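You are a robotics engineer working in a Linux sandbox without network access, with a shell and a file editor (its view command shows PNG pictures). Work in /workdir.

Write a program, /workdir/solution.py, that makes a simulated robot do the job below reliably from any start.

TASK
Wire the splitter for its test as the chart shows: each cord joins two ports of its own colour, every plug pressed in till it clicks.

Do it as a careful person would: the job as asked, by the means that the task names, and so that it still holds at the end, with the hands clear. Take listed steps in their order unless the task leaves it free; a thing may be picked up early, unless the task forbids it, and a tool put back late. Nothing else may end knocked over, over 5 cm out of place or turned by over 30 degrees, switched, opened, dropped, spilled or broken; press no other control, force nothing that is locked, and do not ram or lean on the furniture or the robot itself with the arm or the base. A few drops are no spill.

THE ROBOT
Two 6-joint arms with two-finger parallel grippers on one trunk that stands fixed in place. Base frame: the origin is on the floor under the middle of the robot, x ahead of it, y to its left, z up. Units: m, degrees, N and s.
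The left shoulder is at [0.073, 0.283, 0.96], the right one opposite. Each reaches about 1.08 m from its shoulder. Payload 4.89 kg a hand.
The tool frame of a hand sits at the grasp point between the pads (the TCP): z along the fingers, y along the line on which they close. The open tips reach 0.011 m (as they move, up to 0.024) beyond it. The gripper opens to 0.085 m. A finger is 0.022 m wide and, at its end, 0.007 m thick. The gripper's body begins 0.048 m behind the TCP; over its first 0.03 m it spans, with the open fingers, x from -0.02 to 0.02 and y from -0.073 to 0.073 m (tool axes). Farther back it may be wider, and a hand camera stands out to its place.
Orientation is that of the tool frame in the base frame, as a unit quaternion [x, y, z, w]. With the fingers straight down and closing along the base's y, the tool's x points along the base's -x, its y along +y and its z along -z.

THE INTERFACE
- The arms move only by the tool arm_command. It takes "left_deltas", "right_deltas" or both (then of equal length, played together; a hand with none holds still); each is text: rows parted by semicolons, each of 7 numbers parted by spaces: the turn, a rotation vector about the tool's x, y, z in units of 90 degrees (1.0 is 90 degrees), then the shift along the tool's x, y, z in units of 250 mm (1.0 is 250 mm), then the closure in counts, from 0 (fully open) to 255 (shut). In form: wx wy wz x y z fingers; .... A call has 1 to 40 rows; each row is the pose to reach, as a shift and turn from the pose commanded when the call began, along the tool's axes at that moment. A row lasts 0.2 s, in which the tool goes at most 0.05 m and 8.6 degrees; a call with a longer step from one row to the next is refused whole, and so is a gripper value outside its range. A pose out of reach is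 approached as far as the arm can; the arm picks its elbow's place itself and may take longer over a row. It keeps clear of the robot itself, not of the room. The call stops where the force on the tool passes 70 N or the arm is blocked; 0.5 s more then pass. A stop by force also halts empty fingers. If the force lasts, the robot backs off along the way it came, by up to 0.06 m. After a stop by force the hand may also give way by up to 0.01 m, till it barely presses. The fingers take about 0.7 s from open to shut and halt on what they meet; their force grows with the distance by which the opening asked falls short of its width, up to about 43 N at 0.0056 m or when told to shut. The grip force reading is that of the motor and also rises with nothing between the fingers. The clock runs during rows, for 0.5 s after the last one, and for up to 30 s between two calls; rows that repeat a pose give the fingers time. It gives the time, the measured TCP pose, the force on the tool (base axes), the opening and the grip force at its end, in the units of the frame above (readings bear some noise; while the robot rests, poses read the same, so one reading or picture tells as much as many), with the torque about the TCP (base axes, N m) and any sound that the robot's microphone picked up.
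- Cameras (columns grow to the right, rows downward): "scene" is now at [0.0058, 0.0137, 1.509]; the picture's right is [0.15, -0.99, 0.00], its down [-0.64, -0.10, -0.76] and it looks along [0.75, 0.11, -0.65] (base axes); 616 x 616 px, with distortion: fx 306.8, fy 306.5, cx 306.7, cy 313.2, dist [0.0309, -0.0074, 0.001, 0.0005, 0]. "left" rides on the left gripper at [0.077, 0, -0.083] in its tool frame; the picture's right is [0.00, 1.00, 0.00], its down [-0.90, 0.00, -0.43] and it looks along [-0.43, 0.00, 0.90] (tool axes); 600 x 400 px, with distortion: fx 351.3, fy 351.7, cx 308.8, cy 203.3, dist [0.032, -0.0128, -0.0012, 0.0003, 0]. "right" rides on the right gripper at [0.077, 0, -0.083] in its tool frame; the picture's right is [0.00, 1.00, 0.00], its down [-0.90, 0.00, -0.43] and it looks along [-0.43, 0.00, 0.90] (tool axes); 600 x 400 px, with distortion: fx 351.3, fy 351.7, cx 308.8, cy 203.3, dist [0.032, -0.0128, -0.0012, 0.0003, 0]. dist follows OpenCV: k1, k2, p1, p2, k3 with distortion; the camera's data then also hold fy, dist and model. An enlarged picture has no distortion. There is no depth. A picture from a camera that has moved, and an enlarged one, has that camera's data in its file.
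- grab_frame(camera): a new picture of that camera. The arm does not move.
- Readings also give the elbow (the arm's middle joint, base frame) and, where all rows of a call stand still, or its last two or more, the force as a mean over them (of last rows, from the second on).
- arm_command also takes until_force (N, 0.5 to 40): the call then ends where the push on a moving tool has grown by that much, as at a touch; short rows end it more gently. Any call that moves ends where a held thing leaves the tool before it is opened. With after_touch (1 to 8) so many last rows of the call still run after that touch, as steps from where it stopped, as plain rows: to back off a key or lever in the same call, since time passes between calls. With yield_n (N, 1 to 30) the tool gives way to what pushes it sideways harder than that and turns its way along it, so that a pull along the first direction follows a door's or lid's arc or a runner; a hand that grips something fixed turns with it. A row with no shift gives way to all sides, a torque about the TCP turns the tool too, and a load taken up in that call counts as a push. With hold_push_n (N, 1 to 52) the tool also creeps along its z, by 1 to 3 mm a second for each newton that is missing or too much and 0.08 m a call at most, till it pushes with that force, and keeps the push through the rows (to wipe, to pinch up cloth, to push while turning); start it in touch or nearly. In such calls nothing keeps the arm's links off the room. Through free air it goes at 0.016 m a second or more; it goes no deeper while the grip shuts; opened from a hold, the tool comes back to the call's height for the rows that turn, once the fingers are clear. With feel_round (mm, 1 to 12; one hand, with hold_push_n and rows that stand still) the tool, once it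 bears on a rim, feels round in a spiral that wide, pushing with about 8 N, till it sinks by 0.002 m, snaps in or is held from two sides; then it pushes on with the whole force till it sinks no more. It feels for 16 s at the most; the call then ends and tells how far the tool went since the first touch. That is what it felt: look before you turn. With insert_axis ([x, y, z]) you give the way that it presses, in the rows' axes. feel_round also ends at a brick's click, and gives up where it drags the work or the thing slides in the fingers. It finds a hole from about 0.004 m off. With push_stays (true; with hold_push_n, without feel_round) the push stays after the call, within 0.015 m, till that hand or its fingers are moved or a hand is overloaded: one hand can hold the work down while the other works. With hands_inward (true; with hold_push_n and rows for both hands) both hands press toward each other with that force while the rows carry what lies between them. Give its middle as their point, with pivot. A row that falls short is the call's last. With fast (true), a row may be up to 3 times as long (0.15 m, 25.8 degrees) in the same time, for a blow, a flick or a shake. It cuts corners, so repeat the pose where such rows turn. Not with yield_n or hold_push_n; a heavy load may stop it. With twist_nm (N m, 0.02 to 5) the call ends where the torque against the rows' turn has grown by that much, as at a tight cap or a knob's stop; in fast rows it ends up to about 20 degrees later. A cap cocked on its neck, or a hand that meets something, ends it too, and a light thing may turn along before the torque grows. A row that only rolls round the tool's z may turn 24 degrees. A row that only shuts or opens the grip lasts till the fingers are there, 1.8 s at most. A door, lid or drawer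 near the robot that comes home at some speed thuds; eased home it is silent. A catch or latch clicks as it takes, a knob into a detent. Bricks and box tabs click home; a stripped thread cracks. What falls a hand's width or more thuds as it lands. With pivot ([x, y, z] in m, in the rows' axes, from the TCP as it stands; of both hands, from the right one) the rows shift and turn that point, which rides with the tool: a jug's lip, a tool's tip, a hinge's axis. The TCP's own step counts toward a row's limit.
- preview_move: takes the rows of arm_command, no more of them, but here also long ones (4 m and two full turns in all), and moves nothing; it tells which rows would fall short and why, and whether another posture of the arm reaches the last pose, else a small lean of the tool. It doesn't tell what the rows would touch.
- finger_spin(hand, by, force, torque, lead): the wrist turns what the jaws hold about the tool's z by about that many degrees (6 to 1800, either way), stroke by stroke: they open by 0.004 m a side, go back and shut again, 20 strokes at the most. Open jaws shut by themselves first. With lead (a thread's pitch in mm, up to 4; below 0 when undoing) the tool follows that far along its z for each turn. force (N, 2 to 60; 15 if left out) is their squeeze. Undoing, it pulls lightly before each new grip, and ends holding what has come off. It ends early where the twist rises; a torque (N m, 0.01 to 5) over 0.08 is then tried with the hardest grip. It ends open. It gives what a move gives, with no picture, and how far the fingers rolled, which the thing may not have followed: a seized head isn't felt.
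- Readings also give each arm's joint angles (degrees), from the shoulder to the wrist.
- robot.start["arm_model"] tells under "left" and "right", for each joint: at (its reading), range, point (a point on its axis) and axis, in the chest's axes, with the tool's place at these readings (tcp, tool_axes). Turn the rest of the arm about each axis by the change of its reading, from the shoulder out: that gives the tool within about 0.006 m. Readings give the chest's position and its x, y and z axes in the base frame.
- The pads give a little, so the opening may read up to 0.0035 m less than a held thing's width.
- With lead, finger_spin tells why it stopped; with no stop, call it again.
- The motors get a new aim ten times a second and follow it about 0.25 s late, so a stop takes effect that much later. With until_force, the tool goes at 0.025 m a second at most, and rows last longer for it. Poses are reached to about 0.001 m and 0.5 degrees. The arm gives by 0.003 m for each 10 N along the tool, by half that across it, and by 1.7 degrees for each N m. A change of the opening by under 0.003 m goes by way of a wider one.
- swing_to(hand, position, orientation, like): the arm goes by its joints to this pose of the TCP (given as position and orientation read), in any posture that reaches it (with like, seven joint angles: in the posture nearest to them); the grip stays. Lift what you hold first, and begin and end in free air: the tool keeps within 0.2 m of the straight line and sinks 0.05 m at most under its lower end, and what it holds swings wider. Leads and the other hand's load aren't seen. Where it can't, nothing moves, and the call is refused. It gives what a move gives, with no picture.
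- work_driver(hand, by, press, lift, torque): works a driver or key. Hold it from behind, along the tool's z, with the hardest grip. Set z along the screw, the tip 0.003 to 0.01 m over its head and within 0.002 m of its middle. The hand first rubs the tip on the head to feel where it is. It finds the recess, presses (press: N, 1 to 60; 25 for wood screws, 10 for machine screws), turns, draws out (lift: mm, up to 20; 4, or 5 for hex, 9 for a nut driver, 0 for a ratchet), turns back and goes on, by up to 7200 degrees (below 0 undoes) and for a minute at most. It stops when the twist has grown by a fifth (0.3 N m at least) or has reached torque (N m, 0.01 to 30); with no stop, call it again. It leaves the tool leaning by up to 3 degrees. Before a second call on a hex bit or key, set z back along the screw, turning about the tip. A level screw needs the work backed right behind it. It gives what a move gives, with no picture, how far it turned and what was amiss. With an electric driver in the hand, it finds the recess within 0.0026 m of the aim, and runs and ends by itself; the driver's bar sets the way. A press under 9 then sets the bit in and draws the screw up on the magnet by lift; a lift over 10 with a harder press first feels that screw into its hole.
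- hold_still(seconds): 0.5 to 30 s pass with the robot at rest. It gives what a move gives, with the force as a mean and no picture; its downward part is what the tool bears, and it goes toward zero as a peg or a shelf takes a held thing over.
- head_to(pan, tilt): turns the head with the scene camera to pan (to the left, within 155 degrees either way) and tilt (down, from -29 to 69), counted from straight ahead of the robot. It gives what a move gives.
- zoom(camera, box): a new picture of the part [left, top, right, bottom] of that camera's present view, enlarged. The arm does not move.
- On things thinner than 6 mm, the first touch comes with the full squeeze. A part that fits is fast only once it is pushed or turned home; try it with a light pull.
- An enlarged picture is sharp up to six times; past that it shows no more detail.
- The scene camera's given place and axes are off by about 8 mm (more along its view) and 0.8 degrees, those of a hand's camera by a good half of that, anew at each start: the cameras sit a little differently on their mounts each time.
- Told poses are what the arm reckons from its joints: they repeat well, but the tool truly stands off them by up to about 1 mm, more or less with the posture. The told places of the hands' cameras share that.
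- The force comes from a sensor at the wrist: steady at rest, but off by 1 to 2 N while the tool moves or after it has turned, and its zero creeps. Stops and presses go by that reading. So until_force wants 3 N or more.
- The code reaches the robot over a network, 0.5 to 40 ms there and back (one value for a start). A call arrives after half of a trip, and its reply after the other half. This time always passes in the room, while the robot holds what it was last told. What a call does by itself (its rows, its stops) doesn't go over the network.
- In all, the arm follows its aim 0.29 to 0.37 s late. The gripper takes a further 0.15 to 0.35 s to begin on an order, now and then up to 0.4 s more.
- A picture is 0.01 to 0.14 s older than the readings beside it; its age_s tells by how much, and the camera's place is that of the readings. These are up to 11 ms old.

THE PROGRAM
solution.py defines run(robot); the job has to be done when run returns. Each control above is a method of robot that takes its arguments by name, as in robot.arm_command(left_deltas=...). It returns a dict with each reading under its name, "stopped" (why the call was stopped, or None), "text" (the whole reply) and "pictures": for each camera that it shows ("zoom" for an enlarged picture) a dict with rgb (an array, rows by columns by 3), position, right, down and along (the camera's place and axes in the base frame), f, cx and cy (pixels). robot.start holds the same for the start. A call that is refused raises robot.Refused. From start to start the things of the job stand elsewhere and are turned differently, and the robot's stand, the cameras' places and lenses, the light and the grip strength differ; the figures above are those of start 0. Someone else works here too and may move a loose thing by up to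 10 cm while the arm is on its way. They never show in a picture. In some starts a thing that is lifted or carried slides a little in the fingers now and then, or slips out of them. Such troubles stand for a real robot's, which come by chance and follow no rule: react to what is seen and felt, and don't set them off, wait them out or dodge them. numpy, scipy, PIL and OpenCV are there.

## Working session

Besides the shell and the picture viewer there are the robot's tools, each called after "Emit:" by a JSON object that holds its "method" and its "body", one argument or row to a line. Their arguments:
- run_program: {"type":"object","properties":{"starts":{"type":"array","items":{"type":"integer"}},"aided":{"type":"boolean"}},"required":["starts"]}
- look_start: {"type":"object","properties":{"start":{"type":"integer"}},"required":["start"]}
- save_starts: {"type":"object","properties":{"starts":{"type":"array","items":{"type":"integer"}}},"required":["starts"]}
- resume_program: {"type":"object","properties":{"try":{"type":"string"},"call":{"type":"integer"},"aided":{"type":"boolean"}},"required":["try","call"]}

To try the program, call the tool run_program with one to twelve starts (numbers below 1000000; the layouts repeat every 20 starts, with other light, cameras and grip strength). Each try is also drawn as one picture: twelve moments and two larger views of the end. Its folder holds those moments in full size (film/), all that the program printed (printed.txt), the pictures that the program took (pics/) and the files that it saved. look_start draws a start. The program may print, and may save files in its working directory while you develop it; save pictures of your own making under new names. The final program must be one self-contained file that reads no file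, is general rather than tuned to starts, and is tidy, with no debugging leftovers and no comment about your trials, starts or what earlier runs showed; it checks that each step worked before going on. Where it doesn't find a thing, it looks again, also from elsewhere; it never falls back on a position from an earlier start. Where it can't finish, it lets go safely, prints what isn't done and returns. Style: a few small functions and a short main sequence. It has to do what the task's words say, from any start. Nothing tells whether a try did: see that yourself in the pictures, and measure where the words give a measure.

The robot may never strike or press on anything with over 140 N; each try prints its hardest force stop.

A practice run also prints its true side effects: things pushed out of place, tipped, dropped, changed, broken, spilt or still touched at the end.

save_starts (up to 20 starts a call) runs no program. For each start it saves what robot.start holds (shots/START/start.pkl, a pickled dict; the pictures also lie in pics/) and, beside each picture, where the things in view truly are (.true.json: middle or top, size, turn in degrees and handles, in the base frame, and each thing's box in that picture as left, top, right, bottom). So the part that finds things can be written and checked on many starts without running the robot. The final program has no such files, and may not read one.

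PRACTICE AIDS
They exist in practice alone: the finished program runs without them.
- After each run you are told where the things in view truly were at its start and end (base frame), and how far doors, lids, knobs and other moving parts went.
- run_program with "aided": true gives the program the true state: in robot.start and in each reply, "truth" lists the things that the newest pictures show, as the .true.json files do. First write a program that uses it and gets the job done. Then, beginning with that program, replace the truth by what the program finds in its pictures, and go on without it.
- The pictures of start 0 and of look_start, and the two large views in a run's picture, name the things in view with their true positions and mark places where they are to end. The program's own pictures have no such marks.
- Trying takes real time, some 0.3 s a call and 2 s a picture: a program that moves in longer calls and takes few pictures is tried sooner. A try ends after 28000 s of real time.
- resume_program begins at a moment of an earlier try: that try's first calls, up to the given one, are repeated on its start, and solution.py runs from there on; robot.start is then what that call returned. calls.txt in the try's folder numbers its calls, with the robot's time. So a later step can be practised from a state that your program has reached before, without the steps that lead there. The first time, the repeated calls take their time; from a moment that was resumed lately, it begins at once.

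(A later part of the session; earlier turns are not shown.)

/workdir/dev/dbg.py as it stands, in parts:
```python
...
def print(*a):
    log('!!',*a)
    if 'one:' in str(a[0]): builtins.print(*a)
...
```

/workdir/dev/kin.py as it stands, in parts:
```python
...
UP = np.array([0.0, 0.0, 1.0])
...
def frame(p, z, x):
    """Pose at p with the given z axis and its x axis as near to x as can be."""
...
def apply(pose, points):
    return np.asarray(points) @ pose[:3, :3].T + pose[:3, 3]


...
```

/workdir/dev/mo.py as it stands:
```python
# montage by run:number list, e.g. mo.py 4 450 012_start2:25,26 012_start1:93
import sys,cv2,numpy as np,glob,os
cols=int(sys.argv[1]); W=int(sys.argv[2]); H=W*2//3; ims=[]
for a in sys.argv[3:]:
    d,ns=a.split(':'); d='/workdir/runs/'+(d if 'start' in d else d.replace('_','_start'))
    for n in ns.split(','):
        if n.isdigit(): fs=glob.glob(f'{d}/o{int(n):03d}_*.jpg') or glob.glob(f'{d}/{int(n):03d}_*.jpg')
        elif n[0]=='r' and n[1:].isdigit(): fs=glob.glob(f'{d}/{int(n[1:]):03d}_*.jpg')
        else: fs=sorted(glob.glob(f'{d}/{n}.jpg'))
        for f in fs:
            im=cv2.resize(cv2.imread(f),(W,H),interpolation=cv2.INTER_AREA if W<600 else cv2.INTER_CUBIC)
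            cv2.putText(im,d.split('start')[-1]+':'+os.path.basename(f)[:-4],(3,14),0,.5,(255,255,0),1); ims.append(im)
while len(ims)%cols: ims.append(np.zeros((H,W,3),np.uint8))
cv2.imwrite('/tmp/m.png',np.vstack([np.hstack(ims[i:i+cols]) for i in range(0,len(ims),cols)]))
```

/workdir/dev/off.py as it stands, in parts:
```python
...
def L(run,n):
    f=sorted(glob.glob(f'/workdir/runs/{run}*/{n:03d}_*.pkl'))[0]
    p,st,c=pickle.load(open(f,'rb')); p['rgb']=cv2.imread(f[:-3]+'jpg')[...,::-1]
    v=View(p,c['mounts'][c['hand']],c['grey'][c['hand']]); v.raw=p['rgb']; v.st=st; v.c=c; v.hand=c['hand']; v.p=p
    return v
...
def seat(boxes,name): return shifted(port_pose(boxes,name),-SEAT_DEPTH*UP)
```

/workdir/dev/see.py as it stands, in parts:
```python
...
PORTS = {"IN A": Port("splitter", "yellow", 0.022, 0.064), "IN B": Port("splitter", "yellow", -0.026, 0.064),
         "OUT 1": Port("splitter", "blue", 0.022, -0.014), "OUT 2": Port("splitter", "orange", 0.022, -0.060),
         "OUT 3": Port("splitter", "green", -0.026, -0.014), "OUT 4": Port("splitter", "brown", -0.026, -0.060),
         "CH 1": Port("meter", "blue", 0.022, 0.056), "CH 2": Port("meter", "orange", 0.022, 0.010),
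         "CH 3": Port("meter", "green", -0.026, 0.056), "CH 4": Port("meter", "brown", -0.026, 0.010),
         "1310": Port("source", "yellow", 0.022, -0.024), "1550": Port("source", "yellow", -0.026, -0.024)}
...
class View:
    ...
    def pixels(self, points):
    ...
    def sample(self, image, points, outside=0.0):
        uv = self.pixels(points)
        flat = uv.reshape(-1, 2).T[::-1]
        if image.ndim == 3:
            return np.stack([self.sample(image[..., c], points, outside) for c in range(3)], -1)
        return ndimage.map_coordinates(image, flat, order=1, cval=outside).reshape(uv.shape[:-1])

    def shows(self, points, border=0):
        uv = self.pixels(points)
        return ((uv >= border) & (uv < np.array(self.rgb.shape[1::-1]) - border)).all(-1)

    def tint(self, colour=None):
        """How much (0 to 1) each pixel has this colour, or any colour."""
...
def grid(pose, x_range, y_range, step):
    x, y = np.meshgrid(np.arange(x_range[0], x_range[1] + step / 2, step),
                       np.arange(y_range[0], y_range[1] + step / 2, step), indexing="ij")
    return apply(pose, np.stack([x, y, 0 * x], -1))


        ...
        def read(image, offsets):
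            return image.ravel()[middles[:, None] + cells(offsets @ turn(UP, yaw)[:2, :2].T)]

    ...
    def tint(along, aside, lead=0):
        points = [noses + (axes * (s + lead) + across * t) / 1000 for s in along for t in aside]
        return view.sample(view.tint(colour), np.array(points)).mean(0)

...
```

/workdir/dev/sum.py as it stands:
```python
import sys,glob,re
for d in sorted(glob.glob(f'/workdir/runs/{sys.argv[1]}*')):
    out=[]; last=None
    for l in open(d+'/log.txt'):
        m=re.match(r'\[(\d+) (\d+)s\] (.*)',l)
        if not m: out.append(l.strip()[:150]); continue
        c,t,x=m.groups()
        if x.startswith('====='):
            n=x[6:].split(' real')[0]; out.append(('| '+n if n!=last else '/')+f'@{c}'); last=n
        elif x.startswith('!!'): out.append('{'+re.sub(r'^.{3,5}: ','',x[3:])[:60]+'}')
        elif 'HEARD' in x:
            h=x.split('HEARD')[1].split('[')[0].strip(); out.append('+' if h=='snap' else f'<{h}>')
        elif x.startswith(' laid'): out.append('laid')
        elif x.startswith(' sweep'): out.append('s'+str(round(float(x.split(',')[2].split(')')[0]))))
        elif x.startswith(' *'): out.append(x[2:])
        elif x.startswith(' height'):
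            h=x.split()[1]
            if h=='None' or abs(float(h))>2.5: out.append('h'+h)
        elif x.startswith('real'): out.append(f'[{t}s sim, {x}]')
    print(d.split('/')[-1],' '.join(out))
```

Emit:
{"method": "run_program", "body": {
  "starts": [61,63,65,66,68,69,70,71,72,73,76,78]
}}

```text
start 61: the program ran to its end; ended at 1117 s after 631 calls; force stops 0; side effects: none; picture: runs/024_start61/film.png
truly, at the start (base frame, m): yellow test cord middle [0.63, 0.299, 0.742]; yellow test plug middle [0.632, 0.171, 0.745], turned 100.0 degrees; yellow test plug middle [0.668, 0.177, 0.745], turned 92.0 degrees; yellow test cord middle [0.704, 0.303, 0.742]; yellow test plug middle [0.697, 0.175, 0.745], turned 96.0 degrees; yellow test plug middle [0.733, 0.178, 0.745], turned 88.0 degrees; blue test cord middle [0.774, -0.187, 0.742]; blue test plug middle [0.769, -0.059, 0.745], turned 85.0 degrees; blue test plug middle [0.804, -0.063, 0.745], turned 77.0 degrees; orange test cord middle [0.604, -0.059, 0.741]; orange test plug middle [0.639, 0.064, 0.745], turned -18.0 degrees; orange test plug middle [0.672, 0.05, 0.745], turned -11.0 degrees; green test cord middle [0.677, -0.201, 0.742]; green test plug middle [0.656, -0.075, 0.745], turned 92.0 degrees; green test plug middle [0.692, -0.074, 0.745], turned 84.0 degrees; brown test cord middle [0.789, 0.179, 0.742]
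truly, at the end (base frame, m): yellow test cord middle [0.864, 0.169, 0.805]; yellow test plug middle [0.867, 0.102, 0.813], turned 93.0 degrees; yellow test plug middle [0.882, 0.182, 0.813], turned -87.0 degrees; yellow test cord middle [0.903, 0.125, 0.809]; yellow test plug middle [0.93, 0.184, 0.813], turned -87.0 degrees; yellow test plug middle [0.915, 0.105, 0.813], turned -87.0 degrees; blue test cord middle [0.869, -0.048, 0.799]; blue test plug middle [0.917, -0.109, 0.813], turned -90.0 degrees; blue test plug middle [0.919, 0.027, 0.813], turned 93.0 degrees; orange test cord middle [0.874, -0.11, 0.803]; orange test plug middle [0.921, -0.019, 0.813], turned 93.0 degrees; orange test plug middle [0.917, -0.155, 0.813], turned -90.0 degrees; green test cord middle [0.837, -0.066, 0.801]; green test plug middle [0.871, 0.024, 0.813], turned 93.0 degrees; green test plug middle [0.869, -0.109, 0.813], turned -90.0 degrees; brown test cord middle [0.829, -0.081, 0.791]
Done: all twelve plugs are seated.

start 63: the program ran to its end; ended at 1134 s after 659 calls; force stops 0; side effects: none; picture: runs/024_start63/film.png
truly, at the start (base frame, m): yellow test cord middle [0.73, 0.124, 0.742]; yellow test plug middle [0.739, 0.007, 0.745], turned 71.0 degrees; yellow test plug middle [0.774, 0.002, 0.745], turned 90.0 degrees; yellow test cord middle [0.617, 0.145, 0.742]; yellow test plug middle [0.662, 0.025, 0.745], turned 174.0 degrees; yellow test plug middle [0.693, 0.042, 0.745], turned -170.0 degrees; blue test cord middle [0.801, -0.22, 0.742]; blue test plug middle [0.766, -0.096, 0.745], turned 98.0 degrees; blue test plug middle [0.802, -0.091, 0.745], turned 91.0 degrees; orange test cord middle [0.659, -0.182, 0.742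]; orange test plug middle [0.636, -0.056, 0.745], turned 93.0 degrees; orange test plug middle [0.672, -0.055, 0.745], turned 85.0 degrees; green test cord middle [0.712, -0.236, 0.742]; green test plug middle [0.702, -0.109, 0.745], turned 87.0 degrees; green test plug middle [0.738, -0.111, 0.745], turned 80.0 degrees; brown test cord middle [0.777, 0.259, 0.742]
truly, at the end (base frame, m): yellow test cord middle [0.87, 0.147, 0.805]; yellow test plug middle [0.917, 0.099, 0.813], turned 90.0 degrees; yellow test plug middle [0.917, 0.179, 0.813], turned -102.0 degrees; yellow test cord middle [0.846, 0.141, 0.798]; yellow test plug middle [0.869, 0.099, 0.813], turned 90.0 degrees; yellow test plug middle [0.87, 0.189, 0.813], turned -102.0 degrees; blue test cord middle [0.881, -0.085, 0.8]; blue test plug middle [0.937, -0.114, 0.813], turned -102.0 degrees; blue test plug middle [0.917, 0.021, 0.813], turned 90.0 degrees; orange test cord middle [0.877, -0.128, 0.806]; orange test plug middle [0.917, -0.025, 0.813], turned 90.0 degrees; orange test plug middle [0.927, -0.159, 0.813], turned -102.0 degrees; green test cord middle [0.853, -0.092, 0.809]; green test plug middle [0.869, 0.021, 0.813], turned 90.0 degrees; green test plug middle [0.89, -0.104, 0.813], turned -102.0 degrees; brown test cord middle [0.854, -0.07, 0.801]
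Done: all twelve plugs are seated.

start 65: the program ran to its end; ended at 1263 s after 720 calls; force stops 0; side effects: none; picture: runs/024_start65/film.png
truly, at the start (base frame, m): yellow test cord middle [0.692, 0.156, 0.743]; yellow test plug middle [0.63, 0.043, 0.745], turned 105.0 degrees; yellow test plug middle [0.664, 0.031, 0.745], turned 110.0 degrees; yellow test cord middle [0.72, 0.209, 0.744]; yellow test plug middle [0.706, 0.087, 0.745], turned -90.0 degrees; yellow test plug middle [0.742, 0.078, 0.745], turned 176.0 degrees; blue test cord middle [0.78, -0.23, 0.742]; blue test plug middle [0.771, -0.102, 0.745], turned 87.0 degrees; blue test plug middle [0.807, -0.104, 0.745], turned 79.0 degrees; orange test cord middle [0.593, -0.23, 0.738]; orange test plug middle [0.638, -0.111, 0.745], turned -55.0 degrees; orange test plug middle [0.669, -0.128, 0.745], turned -113.0 degrees; green test cord middle [0.668, -0.164, 0.742]; green test plug middle [0.654, -0.037, 0.745], turned 108.0 degrees; green test plug middle [0.69, -0.038, 0.745], turned 83.0 degrees; brown test cord middle [0.814, 0.107, 0.742]
truly, at the end (base frame, m): yellow test cord middle [0.855, 0.108, 0.8]; yellow test plug middle [0.856, 0.182, 0.813], turned 94.0 degrees; yellow test plug middle [0.871, 0.094, 0.813], turned -86.0 degrees; yellow test cord middle [0.853, 0.171, 0.806]; yellow test plug middle [0.919, 0.097, 0.813], turned -86.0 degrees; yellow test plug middle [0.904, 0.185, 0.813], turned -86.0 degrees; blue test cord middle [0.888, -0.038, 0.804]; blue test plug middle [0.917, -0.109, 0.813], turned -90.0 degrees; blue test plug middle [0.924, 0.019, 0.813], turned -86.0 degrees; orange test cord middle [0.889, -0.084, 0.808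]; orange test plug middle [0.917, -0.155, 0.813], turned -90.0 degrees; orange test plug middle [0.927, -0.026, 0.813], turned -86.0 degrees; green test cord middle [0.867, -0.068, 0.82]; green test plug middle [0.876, 0.017, 0.813], turned -86.0 degrees; green test plug middle [0.869, -0.109, 0.813], turned -90.0 degrees; brown test cord middle [0.857, -0.055, 0.808]
Done: all twelve plugs are seated.

start 66: the program ran to its end; ended at 1129 s after 641 calls; force stops 0; side effects: none; picture: runs/024_start66/film.png
truly, at the start (base frame, m): yellow test cord middle [0.606, 0.088, 0.741]; yellow test plug middle [0.635, -0.037, 0.745], turned -179.0 degrees; yellow test plug middle [0.669, -0.024, 0.745], turned -169.0 degrees; yellow test cord middle [0.733, 0.046, 0.742]; yellow test plug middle [0.707, -0.08, 0.745], turned 88.0 degrees; yellow test plug middle [0.743, -0.082, 0.745], turned 79.0 degrees; blue test cord middle [0.754, -0.306, 0.743]; blue test plug middle [0.779, -0.178, 0.745], turned -106.0 degrees; blue test plug middle [0.811, -0.194, 0.745], turned 112.0 degrees; orange test cord middle [0.669, -0.331, 0.742]; orange test plug middle [0.637, -0.207, 0.745], turned 96.0 degrees; orange test plug middle [0.673, -0.203, 0.745], turned 91.0 degrees; green test cord middle [0.745, -0.285, 0.743]; green test plug middle [0.706, -0.164, 0.745], turned 11.0 degrees; green test plug middle [0.743, -0.156, 0.745], turned 80.0 degrees; brown test cord middle [0.739, 0.147, 0.743]
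truly, at the end (base frame, m): yellow test cord middle [0.84, 0.044, 0.8]; yellow test plug middle [0.866, 0.086, 0.813], turned -99.0 degrees; yellow test plug middle [0.869, -0.001, 0.813], turned 91.0 degrees; yellow test cord middle [0.881, 0.066, 0.797]; yellow test plug middle [0.914, 0.078, 0.813], turned -99.0 degrees; yellow test plug middle [0.917, -0.001, 0.813], turned -90.0 degrees; blue test cord middle [0.901, -0.149, 0.808]; blue test plug middle [0.945, -0.212, 0.813], turned -101.0 degrees; blue test plug middle [0.917, -0.079, 0.813], turned -90.0 degrees; orange test cord middle [0.88, -0.228, 0.807]; orange test plug middle [0.936, -0.257, 0.813], turned -101.0 degrees; orange test plug middle [0.917, -0.125, 0.813], turned 90.0 degrees; green test cord middle [0.835, -0.158, 0.796]; green test plug middle [0.897, -0.203, 0.813], turned -101.0 degrees; green test plug middle [0.869, -0.079, 0.813], turned 90.0 degrees; brown test cord middle [0.845, -0.161, 0.794]
Done: all twelve plugs are seated.

start 68: the program ran to its end; ended at 1130 s after 654 calls; force stops 0; side effects: none; picture: runs/024_start68/film.png
truly, at the start (base frame, m): yellow test cord middle [0.725, 0.13, 0.744]; yellow test plug middle [0.69, 0.009, 0.745], turned 71.0 degrees; yellow test plug middle [0.725, 0.004, 0.745], turned 67.0 degrees; yellow test cord middle [0.651, 0.288, 0.742]; yellow test plug middle [0.704, 0.172, 0.745], turned 121.0 degrees; yellow test plug middle [0.735, 0.192, 0.745], turned 125.0 degrees; blue test cord middle [0.806, -0.166, 0.742]; blue test plug middle [0.78, -0.041, 0.745], turned 94.0 degrees; blue test plug middle [0.816, -0.039, 0.745], turned 86.0 degrees; orange test cord middle [0.688, -0.212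, 0.742]; orange test plug middle [0.627, -0.099, 0.745], turned 111.0 degrees; orange test plug middle [0.661, -0.087, 0.745], turned 103.0 degrees; green test cord middle [0.753, -0.223, 0.742]; green test plug middle [0.716, -0.101, 0.745], turned 99.0 degrees; green test plug middle [0.751, -0.095, 0.745], turned 92.0 degrees; brown test cord middle [0.802, 0.187, 0.742]
truly, at the end (base frame, m): yellow test cord middle [0.877, 0.152, 0.796]; yellow test plug middle [0.905, 0.189, 0.813], turned -85.0 degrees; yellow test plug middle [0.929, 0.095, 0.813], turned -93.0 degrees; yellow test cord middle [0.841, 0.126, 0.799]; yellow test plug middle [0.857, 0.185, 0.813], turned -85.0 degrees; yellow test plug middle [0.881, 0.098, 0.813], turned -93.0 degrees; blue test cord middle [0.875, -0.069, 0.806]; blue test plug middle [0.913, -0.114, 0.813], turned -93.0 degrees; blue test plug middle [0.925, 0.017, 0.813], turned -93.0 degrees; orange test cord middle [0.871, -0.111, 0.802]; orange test plug middle [0.923, -0.029, 0.813], turned 87.0 degrees; orange test plug middle [0.911, -0.16, 0.813], turned -93.0 degrees; green test cord middle [0.846, -0.082, 0.805]; green test plug middle [0.877, 0.02, 0.813], turned 87.0 degrees; green test plug middle [0.865, -0.112, 0.813], turned -93.0 degrees; brown test cord middle [0.843, -0.067, 0.798]
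Done: all twelve plugs are seated.

start 69: the program ran to its end; ended at 1450 s after 874 calls; force stops 0; side effects: none; picture: runs/024_start69/film.png
truly, at the start (base frame, m): yellow test cord middle [0.708, 0.171, 0.743]; yellow test plug middle [0.634, 0.065, 0.745], turned 15.0 degrees; yellow test plug middle [0.666, 0.052, 0.745], turned -94.0 degrees; yellow test cord middle [0.736, 0.177, 0.743]; yellow test plug middle [0.709, 0.052, 0.745], turned 125.0 degrees; yellow test plug middle [0.744, 0.049, 0.745], turned 60.0 degrees; blue test cord middle [0.799, -0.141, 0.742]; blue test plug middle [0.782, -0.014, 0.745], turned 131.0 degrees; blue test plug middle [0.817, -0.014, 0.745], turned 87.0 degrees; orange test cord middle [0.62, -0.268, 0.742]; orange test plug middle [0.632, -0.14, 0.745], turned 72.0 degrees; orange test plug middle [0.667, -0.149, 0.745], turned 68.0 degrees; green test cord middle [0.76, -0.146, 0.743]; green test plug middle [0.686, -0.056, 0.745], turned 17.0 degrees; green test plug middle [0.708, -0.019, 0.745], turned 118.0 degrees; brown test cord middle [0.791, 0.189, 0.742]
truly, at the end (base frame, m): yellow test cord middle [0.812, 0.163, 0.798]; yellow test plug middle [0.867, 0.094, 0.813], turned -89.0 degrees; yellow test plug middle [0.85, 0.183, 0.813], turned 88.0 degrees; yellow test cord middle [0.898, 0.122, 0.81]; yellow test plug middle [0.898, 0.182, 0.813], turned -92.0 degrees; yellow test plug middle [0.915, 0.095, 0.813], turned -89.0 degrees; blue test cord middle [0.855, -0.072, 0.802]; blue test plug middle [0.908, -0.117, 0.813], turned -90.0 degrees; blue test plug middle [0.916, 0.017, 0.813], turned 91.0 degrees; orange test cord middle [0.869, -0.093, 0.807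]; orange test plug middle [0.917, -0.029, 0.813], turned 91.0 degrees; orange test plug middle [0.908, -0.163, 0.813], turned -90.0 degrees; green test cord middle [0.84, -0.062, 0.814]; green test plug middle [0.868, 0.016, 0.813], turned 91.0 degrees; green test plug middle [0.86, -0.117, 0.813], turned -90.0 degrees; brown test cord middle [0.848, -0.059, 0.805]
Not done: no plug is seated in OUT 2.

start 70: the program ran to its end; ended at 1192 s after 701 calls; force stops 0; side effects: none; picture: runs/024_start70/film.png
truly, at the start (base frame, m): yellow test cord middle [0.62, 0.099, 0.742]; yellow test plug middle [0.616, -0.029, 0.745], turned 97.0 degrees; yellow test plug middle [0.651, -0.025, 0.745], turned 89.0 degrees; yellow test cord middle [0.76, 0.119, 0.743]; yellow test plug middle [0.695, 0.008, 0.745], turned 53.0 degrees; yellow test plug middle [0.729, -0.005, 0.745], turned 98.0 degrees; blue test cord middle [0.869, -0.279, 0.742]; blue test plug middle [0.778, -0.188, 0.745], turned 129.0 degrees; blue test plug middle [0.807, -0.167, 0.745], turned 125.0 degrees; orange test cord middle [0.607, -0.218, 0.742]; orange test plug middle [0.619, -0.09, 0.745], turned 29.0 degrees; orange test plug middle [0.654, -0.098, 0.745], turned 18.0 degrees; green test cord middle [0.756, -0.155, 0.742]; green test plug middle [0.772, -0.035, 0.745], turned 92.0 degrees; green test plug middle [0.808, -0.035, 0.745], turned 84.0 degrees; brown test cord middle [0.787, 0.163, 0.743]
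truly, at the end (base frame, m): yellow test cord middle [0.865, 0.114, 0.799]; yellow test plug middle [0.917, 0.049, 0.813], turned 90.0 degrees; yellow test plug middle [0.899, 0.13, 0.813], turned -89.0 degrees; yellow test cord middle [0.842, 0.08, 0.796]; yellow test plug middle [0.869, 0.05, 0.813], turned 90.0 degrees; yellow test plug middle [0.851, 0.129, 0.813], turned -89.0 degrees; blue test cord middle [0.922, -0.121, 0.829]; blue test plug middle [0.926, -0.145, 0.813], turned -103.0 degrees; blue test plug middle [0.917, -0.029, 0.813], turned 90.0 degrees; orange test cord middle [0.866, -0.151, 0.804]; orange test plug middle [0.917, -0.075, 0.813], turned 90.0 degrees; orange test plug middle [0.916, -0.19, 0.813], turned -103.0 degrees; green test cord middle [0.829, -0.119, 0.799]; green test plug middle [0.879, -0.134, 0.813], turned -103.0 degrees; green test plug middle [0.869, -0.028, 0.813], turned 89.0 degrees; brown test cord middle [0.826, -0.123, 0.791]
Done: all twelve plugs are seated.

start 71: the program ran to its end; ended at 1190 s after 647 calls; force stops 0; side effects: none; picture: runs/024_start71/film.png
truly, at the start (base frame, m): yellow test cord middle [0.68, 0.3, 0.742]; yellow test plug middle [0.631, 0.182, 0.745], turned 74.0 degrees; yellow test plug middle [0.666, 0.173, 0.745], turned 72.0 degrees; yellow test cord middle [0.69, 0.156, 0.742]; yellow test plug middle [0.666, 0.028, 0.745], turned 98.0 degrees; yellow test plug middle [0.701, 0.037, 0.745], turned 112.0 degrees; blue test cord middle [0.793, -0.251, 0.742]; blue test plug middle [0.769, -0.125, 0.745], turned 93.0 degrees; blue test plug middle [0.805, -0.123, 0.745], turned 85.0 degrees; orange test cord middle [0.634, -0.191, 0.742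]; orange test plug middle [0.62, -0.063, 0.745], turned 89.0 degrees; orange test plug middle [0.656, -0.064, 0.745], turned 81.0 degrees; green test cord middle [0.7, -0.154, 0.742]; green test plug middle [0.7, -0.026, 0.745], turned 83.0 degrees; green test plug middle [0.735, -0.031, 0.745], turned 75.0 degrees; brown test cord middle [0.802, 0.201, 0.742]
truly, at the end (base frame, m): yellow test cord middle [0.854, 0.158, 0.794]; yellow test plug middle [0.869, 0.099, 0.813], turned 90.0 degrees; yellow test plug middle [0.904, 0.18, 0.813], turned -80.0 degrees; yellow test cord middle [0.89, 0.178, 0.804]; yellow test plug middle [0.917, 0.099, 0.813], turned 90.0 degrees; yellow test plug middle [0.951, 0.188, 0.813], turned -80.0 degrees; blue test cord middle [0.877, -0.032, 0.805]; blue test plug middle [0.908, -0.097, 0.813], turned -85.0 degrees; blue test plug middle [0.917, 0.021, 0.813], turned -90.0 degrees; orange test cord middle [0.859, -0.105, 0.804]; orange test plug middle [0.912, -0.143, 0.813], turned -85.0 degrees; orange test plug middle [0.917, -0.025, 0.813], turned 90.0 degrees; green test cord middle [0.845, -0.025, 0.8]; green test plug middle [0.86, -0.101, 0.813], turned -85.0 degrees; green test plug middle [0.869, 0.021, 0.813], turned -90.0 degrees; brown test cord middle [0.818, -0.062, 0.805]
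Done: all twelve plugs are seated.

start 72: the program ran to its end; ended at 1141 s after 651 calls; force stops 0; side effects: none; picture: runs/024_start72/film.png
truly, at the start (base frame, m): yellow test cord middle [0.645, 0.17, 0.742]; yellow test plug middle [0.625, 0.044, 0.745], turned 90.0 degrees; yellow test plug middle [0.661, 0.043, 0.745], turned 82.0 degrees; yellow test cord middle [0.817, 0.134, 0.742]; yellow test plug middle [0.761, 0.018, 0.745], turned 71.0 degrees; yellow test plug middle [0.796, 0.008, 0.745], turned 67.0 degrees; blue test cord middle [0.772, -0.197, 0.742]; blue test plug middle [0.77, -0.069, 0.745], turned 82.0 degrees; blue test plug middle [0.806, -0.074, 0.745], turned 77.0 degrees; orange test cord middle [0.691, -0.307, 0.743]; orange test plug middle [0.679, -0.182, 0.745], turned 53.0 degrees; orange test plug middle [0.715, -0.179, 0.745], turned 99.0 degrees; green test cord middle [0.717, -0.221, 0.742]; green test plug middle [0.706, -0.094, 0.745], turned 87.0 degrees; green test plug middle [0.742, -0.096, 0.745], turned 82.0 degrees; brown test cord middle [0.794, 0.24, 0.742]
truly, at the end (base frame, m): yellow test cord middle [0.878, 0.182, 0.805]; yellow test plug middle [0.933, 0.177, 0.813], turned -95.0 degrees; yellow test plug middle [0.917, 0.099, 0.813], turned 90.0 degrees; yellow test cord middle [0.833, 0.153, 0.802]; yellow test plug middle [0.886, 0.18, 0.813], turned -95.0 degrees; yellow test plug middle [0.869, 0.099, 0.813], turned 90.0 degrees; blue test cord middle [0.873, -0.048, 0.807]; blue test plug middle [0.91, -0.095, 0.813], turned -88.0 degrees; blue test plug middle [0.917, 0.021, 0.813], turned -90.0 degrees; orange test cord middle [0.882, -0.078, 0.808];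 orange test plug middle [0.912, -0.141, 0.813], turned -88.0 degrees; orange test plug middle [0.917, -0.025, 0.813], turned -90.0 degrees; green test cord middle [0.819, -0.06, 0.797]; green test plug middle [0.862, -0.097, 0.813], turned -88.0 degrees; green test plug middle [0.869, 0.021, 0.813], turned 90.0 degrees; brown test cord middle [0.814, -0.077, 0.796]
Done: all twelve plugs are seated.

start 73: the program ran to its end; ended at 1283 s after 759 calls; force stops 0; side effects: none; picture: runs/024_start73/film.png
truly, at the start (base frame, m): yellow test cord middle [0.718, 0.034, 0.742]; yellow test plug middle [0.725, -0.093, 0.745], turned 96.0 degrees; yellow test plug middle [0.76, -0.086, 0.745], turned 102.0 degrees; yellow test cord middle [0.678, 0.11, 0.743]; yellow test plug middle [0.661, -0.017, 0.745], turned 103.0 degrees; yellow test plug middle [0.694, -0.017, 0.745], turned -88.0 degrees; blue test cord middle [0.82, -0.304, 0.742]; blue test plug middle [0.772, -0.185, 0.745], turned 105.0 degrees; blue test plug middle [0.807, -0.176, 0.745], turned 97.0 degrees; orange test cord middle [0.645, -0.275, 0.742]; orange test plug middle [0.637, -0.147, 0.745], turned 86.0 degrees; orange test plug middle [0.673, -0.15, 0.745], turned 78.0 degrees; green test cord middle [0.714, -0.354, 0.742]; green test plug middle [0.698, -0.227, 0.745], turned 90.0 degrees; green test plug middle [0.734, -0.227, 0.745], turned 83.0 degrees; brown test cord middle [0.798, 0.106, 0.742]
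truly, at the end (base frame, m): yellow test cord middle [0.841, 0.008, 0.797]; yellow test plug middle [0.863, 0.073, 0.813], turned -89.0 degrees; yellow test plug middle [0.869, -0.001, 0.813], turned -90.0 degrees; yellow test cord middle [0.872, 0.059, 0.797]; yellow test plug middle [0.911, 0.074, 0.813], turned -89.0 degrees; yellow test plug middle [0.917, -0.001, 0.813], turned -90.0 degrees; blue test cord middle [0.87, -0.174, 0.803]; blue test plug middle [0.93, -0.199, 0.813], turned -82.0 degrees; blue test plug middle [0.917, -0.079, 0.813], turned 90.0 degrees; orange test cord middle [0.875, -0.211, 0.804]; orange test plug middle [0.936, -0.244, 0.813], turned -82.0 degrees; orange test plug middle [0.917, -0.125, 0.813], turned 90.0 degrees; green test cord middle [0.865, -0.188, 0.814]; green test plug middle [0.882, -0.205, 0.813], turned -82.0 degrees; green test plug middle [0.869, -0.079, 0.813], turned -90.0 degrees; brown test cord middle [0.877, -0.148, 0.818]
Done: all twelve plugs are seated.

start 76: the program ran to its end; ended at 1354 s after 793 calls; force stops 0; side effects: none; picture: runs/024_start76/film.png
truly, at the start (base frame, m): yellow test cord middle [0.653, 0.131, 0.742]; yellow test plug middle [0.631, 0.006, 0.745], turned 36.0 degrees; yellow test plug middle [0.667, 0.003, 0.745], turned 32.0 degrees; yellow test cord middle [0.684, 0.181, 0.742]; yellow test plug middle [0.706, 0.057, 0.745], turned -89.0 degrees; yellow test plug middle [0.738, 0.065, 0.745], turned 103.0 degrees; blue test cord middle [0.751, -0.131, 0.742]; blue test plug middle [0.743, -0.009, 0.745], turned -109.0 degrees; blue test plug middle [0.78, 0.0, 0.745], turned 85.0 degrees; orange test cord middle [0.66, -0.244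, 0.742]; orange test plug middle [0.641, -0.117, 0.745], turned 90.0 degrees; orange test plug middle [0.677, -0.117, 0.745], turned 85.0 degrees; green test cord middle [0.718, -0.209, 0.743]; green test plug middle [0.71, -0.08, 0.745], turned 70.0 degrees; green test plug middle [0.747, -0.084, 0.745], turned 110.0 degrees; brown test cord middle [0.802, 0.222, 0.742]
truly, at the end (base frame, m): yellow test cord middle [0.858, 0.165, 0.8]; yellow test plug middle [0.908, 0.191, 0.813], turned -86.0 degrees; yellow test plug middle [0.917, 0.099, 0.813], turned 90.0 degrees; yellow test cord middle [0.84, 0.139, 0.798]; yellow test plug middle [0.869, 0.099, 0.813], turned 90.0 degrees; yellow test plug middle [0.86, 0.188, 0.813], turned -86.0 degrees; blue test cord middle [0.855, -0.072, 0.802]; blue test plug middle [0.91, -0.117, 0.813], turned -91.0 degrees; blue test plug middle [0.917, 0.021, 0.813], turned 90.0 degrees; orange test cord middle [0.857, -0.116, 0.805]; orange test plug middle [0.909, -0.163, 0.813], turned -91.0 degrees; orange test plug middle [0.917, -0.025, 0.813], turned 90.0 degrees; green test cord middle [0.83, -0.066, 0.796]; green test plug middle [0.861, -0.116, 0.813], turned -91.0 degrees; green test plug middle [0.869, 0.021, 0.813], turned -90.0 degrees; brown test cord middle [0.829, -0.081, 0.795]
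Done: all twelve plugs are seated.

start 78: the program ran to its end; ended at 1107 s after 647 calls; force stops 0; side effects: none; picture: runs/024_start78/film.png
truly, at the start (base frame, m): yellow test cord middle [0.611, 0.349, 0.742]; yellow test plug middle [0.624, 0.221, 0.745], turned 152.0 degrees; yellow test plug middle [0.659, 0.23, 0.745], turned 151.0 degrees; yellow test cord middle [0.786, 0.181, 0.742]; yellow test plug middle [0.721, 0.071, 0.745], turned 69.0 degrees; yellow test plug middle [0.754, 0.057, 0.745], turned 65.0 degrees; blue test cord middle [0.747, -0.192, 0.742]; blue test plug middle [0.782, -0.069, 0.745], turned 68.0 degrees; blue test plug middle [0.815, -0.083, 0.745], turned 58.0 degrees; orange test cord middle [0.682, -0.061, 0.743]; orange test plug middle [0.639, 0.058, 0.745], turned 109.0 degrees; orange test plug middle [0.674, 0.065, 0.745], turned 112.0 degrees; green test cord middle [0.673, -0.16, 0.742]; green test plug middle [0.659, -0.032, 0.745], turned 91.0 degrees; green test plug middle [0.695, -0.033, 0.745], turned 81.0 degrees; brown test cord middle [0.782, 0.257, 0.743]
truly, at the end (base frame, m): yellow test cord middle [0.873, 0.25, 0.812]; yellow test plug middle [0.908, 0.148, 0.813], turned -91.0 degrees; yellow test plug middle [0.926, 0.237, 0.813], turned -90.0 degrees; yellow test cord middle [0.82, 0.215, 0.797]; yellow test plug middle [0.878, 0.237, 0.813], turned -90.0 degrees; yellow test plug middle [0.86, 0.149, 0.813], turned 89.0 degrees; blue test cord middle [0.881, -0.035, 0.798]; blue test plug middle [0.943, -0.06, 0.813], turned -88.0 degrees; blue test plug middle [0.906, 0.07, 0.813], turned 89.0 degrees; orange test cord middle [0.891, -0.06, 0.796]; orange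 test plug middle [0.945, -0.106, 0.813], turned -88.0 degrees; orange test plug middle [0.905, 0.024, 0.813], turned -91.0 degrees; green test cord middle [0.842, -0.02, 0.798]; green test plug middle [0.858, 0.071, 0.813], turned 89.0 degrees; green test plug middle [0.895, -0.062, 0.813], turned -88.0 degrees; brown test cord middle [0.856, -0.035, 0.802]
Done: all twelve plugs are seated.
```

```bash
cd /workdir; python3 dev/sum.py 024 | sed -E 's/\| ([A-Z0-9 ]+)@[0-9]+ \+ //g; s/024_start//'
```

```text
61 | IN A@73 rear r + | OUT 1@190 high + | OUT 2@277 s0 + | CH 3@408 s0 + | OUT 3@455 rear l + {all twelve plugs are seated.} [1117s sim, real 2127]
63 | IN A@73 rear r nomouth s0 + | OUT 2@279 w8.4 s0 + | CH 4@328 s0 + | OUT 4@375 rear r + | CH 3@426 nomouth s1 + | 1550@515 nomouth s0 + | IN B@562 rear r nomouth s0 + {all twelve plugs are seated.} [1134s sim, real 2276]
65 | OUT 1@181 rear l + | CH 2@235 high {the orange plug can't be grasped where it lies} /@246 {the orange plug can't be grasped where it lies} /@257 reloc w8.4 laid /@292 {the orange plug can't be grasped where it lies} /@303 + | OUT 2@348 rear l + | OUT 4@444 nomouth s0 + | 1550@575 rear r nomouth s0 + | IN B@631 rear r + {all twelve plugs are seated.} [1263s sim, real 2355]
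66 | IN A@73 rear l + | OUT 1@190 rear l + | OUT 4@373 w9.9 rear l + {all twelve plugs are seated.} [1129s sim, real 2046]
68 | IN A@76 rear r + | OUT 1@193 rear l + | OUT 2@289 rear l s0 + | CH 4@342 nomouth s3 + | OUT 4@389 nomouth s1 + | IN B@565 rear r + {all twelve plugs are seated.} [1130s sim, real 2218]
69 | IN A@79 reloc w1.6 laid /@136 rear l + | OUT 2@343 rear l + | OUT 4@439 rear l box splitter 0.63 (-7.5,1.1) 0.1 nomouth s0 + | CH 3@492 s0 + | 1550@581 high + hNone | OUT 2@707 reloc tr35  {a plug is in the port after all} hNone /@791 reloc tr410  {a plug is in the port after all} hNone {Not done: no plug is seated in OUT 2.} [1450s sim, real 2408]
70 | IN A@81 rear l + | CH 1@153 high {the blue plug can't be grasped where it lies} /@164 {the blue plug can't be grasped where it lies} /@175 reloc w8.4 laid /@208 box meter 1.00 (-16.6,11.6) -14.5 + | OUT 1@253 high + | CH 2@293 nomouth s0 + | OUT 2@340 rear l + | CH 4@391 s0 + | IN B@612 rear r + {all twelve plugs are seated.} [1192s sim, real 2067]
71 | IN A@75 rear r + | OUT 1@192 rear l + | CH 4@330 nomouth s0 + | CH 3@422 nomouth s0 + | OUT 3@469 nomouth s1 + | IN B@558 rear r + {all twelve plugs are seated.} [1190s sim, real 2104]
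72 | OUT 1@181 rear l + | CH 2@232 {the orange plug can't be grasped where it lies} /@243 nomouth s-1 + | OUT 2@290 rear l + | CH 3@428 {the green plug can't be grasped where it lies} /@439 + {all twelve plugs are seated.} [1141s sim, real 1977]
73 | IN A@73 rear l + | OUT 1@190 {the blue plug can't be grasped where it lies} /@201 reloc w5.1 laid /@257 + | OUT 2@344 {the orange plug can't be grasped where it lies} /@353 reloc w1.2 laid /@386 nomouth s0 + | OUT 4@475 rear l nomouth s0 + | OUT 3@571 rear l + | IN B@667 rear r + {all twelve plugs are seated.} [1283s sim, real 2234]
76 | IN A@73 {the yellow plug can't be grasped where it lies} /@111 reloc w8.5 laid /@173 + | OUT 1@284 {the blue plug can't be grasped where it lies} /@295 reloc w2.3 laid /@330 + | OUT 2@417 s0 + | OUT 4@506 rear l nomouth s0 + | CH 3@559 nomouth s0 + | OUT 3@606 rear l + | IN B@702 rear r box splitter 0.46 (-1.0,-1.0) -2.0 nomouth s0 + {all twelve plugs are seated.} [1354s sim, real 2252]
78 | OUT 2@266 rear l s0 + | CH 4@319 high {the brown plug can't be grasped where it lies} /@333 high + | OUT 3@471 rear l + {all twelve plugs are seated.} [1106s sim, real 1980]
```

```bash
cd /workdir && grep -nE "height|box |!!|=====" runs/024_start69/log.txt | sed -n '/\[4[0-9][0-9] /,$p' | grep -vE "  fit .*_(CH|OUT|15|IN)[A-Z0-9]*_height.* 0\.[0-4]" | cut -c1-150 | tail -62
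```

```text
402:[698 1241s]   fit 218_INB_height_in_port_l 0.53 (0.2,0.5,-0.4) [ 0. -0. -0.] (867.1,93.5,792.4) z[-0.   -0.01  1.  ] 
403:[698 1241s]   fit 218_INB_height_in_port_l 0.51 (0.0,0.5,-1.5) [ 0. -0. -0.] (866.9,93.5,795.4) z[-0. -0.  1.] 
405:[698 1241s]  height -0.4 IN B
406:[701 1244s]   fit 219_INB_height_in_port_l 0.51 (-0.1,0.2,-1.4) [-0.  0. -0.] (914.7,93.9,791.5) z[0. 0. 1.] 
409:[701 1244s]  height -1.4 IN A
410:[704 1246s]   fit 220_INB_height_in_port_l 0.56 (-0.2,0.1,-1.4) [-0. -0.  0.] (897.9,181.1,791.5) z[-0.  0.  1.] 
413:[704 1246s]  height -1.4 1310
414:[707 1248s]   fit 221_INB_height_in_port_l 0.53 (-0.1,0.2,-1.6) [-0. -0. -0.] (850.0,182.5,791.3) z[-0.  0.  1.] 
417:[707 1248s]  height -1.6 1550
418:[707 1248s] ===== OUT 2 real 2233
426:[755 1313s] !! OUT 2: a plug is in the port after all
427:[758 1318s]   fit 244_OUT2_height_in_port_r 0.57 (-0.1,0.2,-0.6) [ 0. -0.  0.] (860.3,-162.9,792.3) z[-0. -0.  1.] 
430:[758 1318s]  height -0.6 CH 4
431:[761 1321s]   fit 245_OUT2_height_in_port_r 0.56 (-0.2,-0.0,-1.3) [-0. -0.  0.] (908.2,-162.9,791.5) z[-0.  0.  1.] 
434:[761 1321s]  height -1.3 CH 2
438:[764 1323s]  height -1.9 CH 3
439:[767 1325s]   fit 247_OUT2_height_in_port_r 0.65 (-0.3,0.1,-2.1) [1. 0. 0.] (907.9,-116.8,790.8) z[ 0.   -0.01  1.  ] 
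442:[767 1325s]  height -2.1 CH 1
446:[770 1328s]  height -1.8 OUT 4
447:[773 1330s]   fit 249_OUT2_height_in_port_r 0.57 (-0.2,0.1,-1.5) [ 0. -0.  0.] (916.5,-30.2,791.3) z[-0. -0.  1.] 
450:[773 1330s]  height None OUT 2
451:[776 1336s]   fit 250_OUT2_height_in_port_l 0.64 (-0.0,0.3,-1.9) [-0. -0. -0.] (868.0,15.3,791.0) z[-0.  0.  1.] 
454:[776 1336s]  height -1.9 OUT 3
455:[779 1338s]   fit 251_OUT2_height_in_port_l 0.65 (-0.1,0.1,-1.9) [-0.  0. -0.] (915.9,15.8,791.0) z[0. 0. 1.] 
457:[779 1338s]   fit 251_OUT2_height_in_port_l 0.51 (0.2,0.3,0.4) [ 1. -1. -0.] (916.2,16.0,801.2) z[-0.01 -0.02  1.  ] 
458:[779 1338s]  height -1.9 OUT 1
459:[782 1342s]   fit 252_OUT2_height_in_port_l 0.53 (0.2,0.4,-0.4) [ 0. -0. -0.] (867.0,93.4,792.4) z[-0.   -0.01  1.  ] 
462:[782 1342s]  height -0.4 IN B
463:[785 1344s]   fit 253_OUT2_height_in_port_l 0.53 (-0.1,0.1,-1.5) [-0.  0. -0.] (914.7,93.8,791.3) z[0. 0. 1.] 
466:[785 1344s]  height -1.5 IN A
467:[788 1346s]   fit 254_OUT2_height_in_port_l 0.56 (-0.2,0.0,-1.5) [-0. -0.  0.] (897.8,181.0,791.4) z[-0.  0.  1.] 
470:[788 1346s]  height -1.5 1310
471:[791 1349s]   fit 255_OUT2_height_in_port_l 0.53 (-0.1,0.4,-1.7) [-0. -0. -0.] (850.1,182.7,791.2) z[-0.  0.  1.] 
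474:[791 1349s]  height -1.7 1550
475:[791 1349s] ===== OUT 2 real 2315
483:[836 1410s] !! OUT 2: a plug is in the port after all
484:[839 1416s]   fit 276_OUT2_height_in_port_r 0.56 (-0.2,0.5,-0.6) [0. 0. 0.] (860.2,-162.7,792.3) z[ 0. -0.  1.] 
487:[839 1416s]  height -0.6 CH 4
488:[842 1418s]   fit 277_OUT2_height_in_port_r 0.56 (-0.1,-0.3,-1.5) [-0. -0.  0.] (908.3,-163.2,791.4) z[-0.  0.  1.] 
491:[842 1418s]  height -1.5 CH 2
492:[845 1420s]   fit 278_OUT2_height_in_port_r 0.54 (-0.2,-0.1,-1.9) [-0. -0.  0.] (860.0,-117.2,791.0) z[-0.  0.  1.] 
495:[845 1420s]  height -1.9 CH 3
496:[848 1422s]   fit 279_OUT2_height_in_port_r 0.69 (-0.3,0.2,-1.9) [1. 0. 0.] (907.9,-116.7,790.9) z[ 0.   -0.01  1.  ] 
499:[848 1422s]  height -1.9 CH 1
503:[851 1425s]  height -1.8 OUT 4
504:[854 1427s]   fit 281_OUT2_height_in_port_r 0.57 (-0.2,0.0,-1.7) [0. 0. 0.] (916.5,-30.2,791.1) z[ 0. -0.  1.] 
507:[854 1427s]  height None OUT 2
508:[857 1434s]   fit 282_OUT2_height_in_port_l 0.64 (-0.0,0.4,-2.0) [ 0. -0. -0.] (868.0,15.4,790.9) z[-0. -0.  1.] 
511:[857 1434s]  height -2.0 OUT 3
512:[860 1436s]   fit 283_OUT2_height_in_port_l 0.65 (-0.2,0.1,-2.1) [-0. -0. -0.] (915.8,15.8,790.8) z[-0.  0.  1.] 
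515:[860 1436s]  height -2.1 OUT 1
516:[863 1439s]   fit 284_OUT2_height_in_port_l 0.53 (0.2,0.5,-0.3) [ 0. -0. -0.] (867.1,93.5,792.6) z[-0.   -0.01  1.  ] 
517:[863 1439s]   fit 284_OUT2_height_in_port_l 0.53 (0.0,0.5,-1.3) [ 0. -0. -0.] (866.9,93.5,795.6) z[-0. -0.  1.] 
519:[863 1439s]  height -0.3 IN B
520:[866 1442s]   fit 285_OUT2_height_in_port_l 0.53 (-0.1,0.2,-1.5) [-0.  0. -0.] (914.7,93.9,791.4) z[0. 0. 1.] 
523:[866 1442s]  height -1.5 IN A
524:[869 1444s]   fit 286_OUT2_height_in_port_l 0.57 (-0.1,0.1,-1.2) [ 0. -0. -0.] (898.0,181.1,791.7) z[-0. -0.  1.] 
525:[869 1444s]   fit 286_OUT2_height_in_port_l 0.51 (-0.1,0.1,-1.5) [-0. -0. -0.] (898.0,181.1,795.4) z[-0.  0.  1.] 
527:[869 1444s]  height -1.2 1310
528:[872 1447s]   fit 287_OUT2_height_in_port_l 0.54 (-0.1,0.1,-1.5) [ 0. -0. -0.] (850.0,182.4,791.4) z[-0. -0.  1.] 
531:[872 1447s]  height -1.5 1550
532:[873 1450s] !! Not done: no plug is seated in OUT 2.
```

```bash
cd /workdir && python3 dev/mo.py 2 600 024_69:r249,249,end,r248 && cat > dev/t_seat.py <<'E'
exec(open('/workdir/dev/off.py').read())
out=[]
for f in sorted(glob.glob('/workdir/runs/02[124]_start*/[0-9]*_height_in_port_*.pkl')):
    run=f.split('/')[-2]; n=int(f.split('/')[-1][:3]); v=L(run,n)
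    name=min(PORTS,key=lambda k:norm(v.pixels(apply(seat(v.c['boxes'],k),.024*UP))-[300,200]))
    s=seat(v.c['boxes'],name); col=PORTS[name].colour
    line=v.sample(v.tint(col),apply(s,np.outer(np.linspace(0.015, 0.04, 12), UP)))
    out.append((line.mean(),run,n,name))
out.sort(); print(len(out)); print([(round(a,2),r[:3]+r[9:],n,k) for a,r,n,k in out[:22]])
E
python3 dev/t_seat.py
```

```text
898
[(np.float32(0.0), '02130', 176, 'OUT 2'), (np.float32(0.0), '02130', 177, 'OUT 1'), (np.float32(0.0), '02130', 179, 'OUT 1'), (np.float32(0.0), '02130', 180, 'IN A'), (np.float32(0.18), '02130', 182, 'IN A'), (np.float32(0.24), '02469', 249, 'OUT 2'), (np.float32(0.25), '02469', 215, 'OUT 2'), (np.float32(0.25), '02469', 281, 'OUT 2'), (np.float32(0.42), '02242', 203, 'IN B'), (np.float32(0.57), '02255', 261, 'OUT 1'), (np.float32(0.65), '02130', 174, 'OUT 2'), (np.float32(0.65), '02131', 213, 'CH 4'), (np.float32(0.67), '02463', 187, 'OUT 2'), (np.float32(0.73), '02465', 218, 'OUT 1'), (np.float32(0.75), '02131', 135, 'OUT 2'), (np.float32(0.75), '02244', 199, 'OUT 1'), (np.float32(0.75), '02245', 208, 'CH 1'), (np.float32(0.75), '02247', 201, 'OUT 1'), (np.float32(0.75), '02249', 246, 'OUT 2'), (np.float32(0.75), '02250', 234, 'OUT 1'), (np.float32(0.75), '02255', 260, 'OUT 3'), (np.float32(0.75), '02465', 214, 'CH 1')]
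```

View /tmp/m.png

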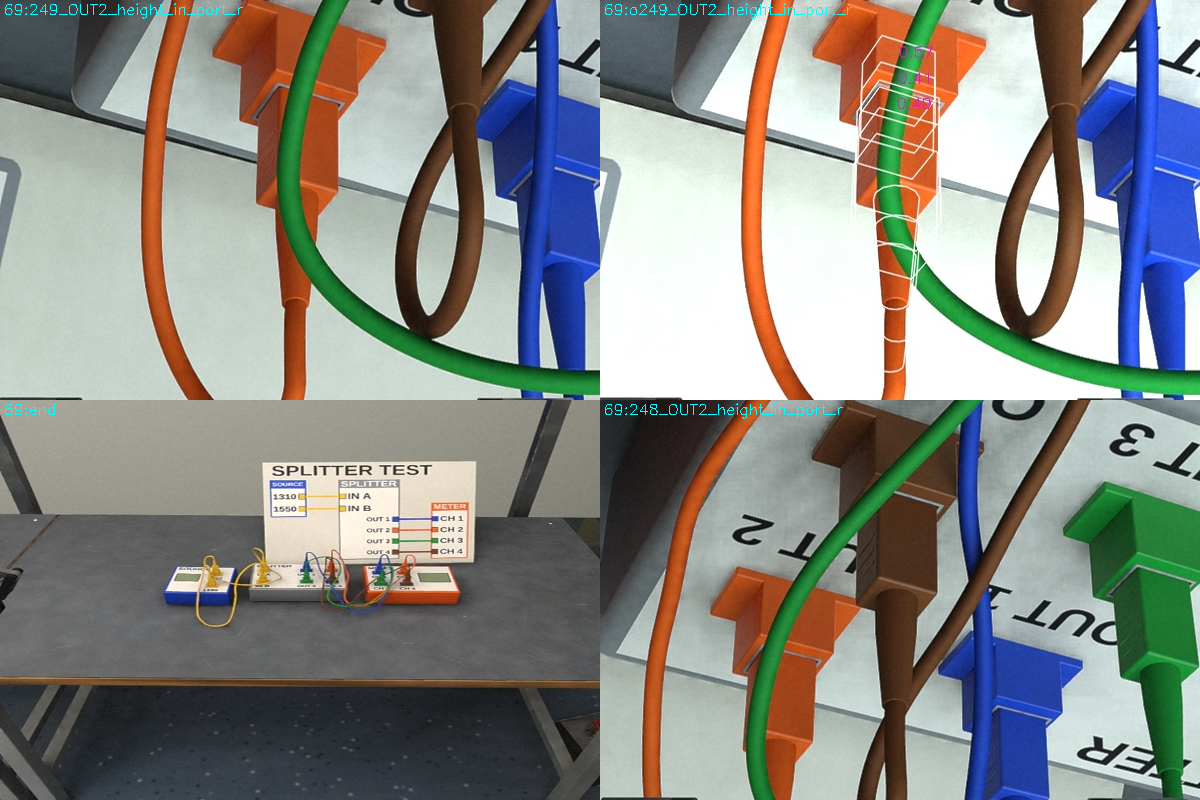

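```bash
cd /workdir && cat > dev/t_seat.py <<'E'
exec(open('/workdir/dev/off.py').read())
out=[]; emp=[]
for f in sorted(glob.glob('/workdir/runs/02[124]_start*/[0-9]*_height_in_port_*.pkl')):
    run=f.split('/')[-2]; n=int(f.split('/')[-1][:3])
    if run=='021_start30': continue
    v=L(run,n)
    name=min(PORTS,key=lambda k:norm(v.pixels(apply(seat(v.c['boxes'],k),.024*UP))-[300,200]))
    for k in PORTS:
        s=seat(v.c['boxes'],k); col=PORTS[k].colour
        body=grid(frame(s[:3,3],s[:3,0],UP),(.015,.04),(-.003,.003),.002)
        if not v.shows(body).all(): continue
        t=float(v.sample(v.tint(col),body).max(1).mean())
        if k==name: out.append((t,run,n,k))
        elif k not in v.c['seated']: emp.append((t,run,n,k))
out.sort(); emp.sort(reverse=True)
for o in out,emp: print(len(o),[(round(a,2),r[:3]+r[9:],n,k) for a,r,n,k in o[:10]])
print(np.mean([e[0]>.5 for e in emp]),np.mean([e[0]>.65 for e in emp]))
E
python3 dev/t_seat.py
```

```text
881 [(0.77, '02131', 213, 'CH 4'), (0.77, '02131', 218, 'CH 1'), (0.77, '02244', 199, 'OUT 1'), (0.85, '02127', 239, 'OUT 2'), (0.85, '02127', 241, 'OUT 1'), (0.85, '02133', 188, 'OUT 1'), (0.85, '02240', 254, 'OUT 2'), (0.85, '02245', 208, 'CH 1'), (0.85, '02249', 244, 'CH 1'), (0.85, '02254', 186, 'OUT 1')]
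57 [(1.0, '02469', 283, 'OUT 2'), (1.0, '02469', 251, 'OUT 2'), (1.0, '02469', 217, 'OUT 2'), (0.77, '02244', 83, 'OUT 2'), (0.24, '02123', 95, 'CH 2'), (0.16, '02126', 60, 'CH 2'), (0.16, '02126', 129, 'CH 3'), (0.15, '02133', 60, 'CH 2'), (0.08, '02478', 59, 'CH 2'), (0.08, '02242', 65, 'CH 2')]
0.07017543859649122 0.07017543859649122
```

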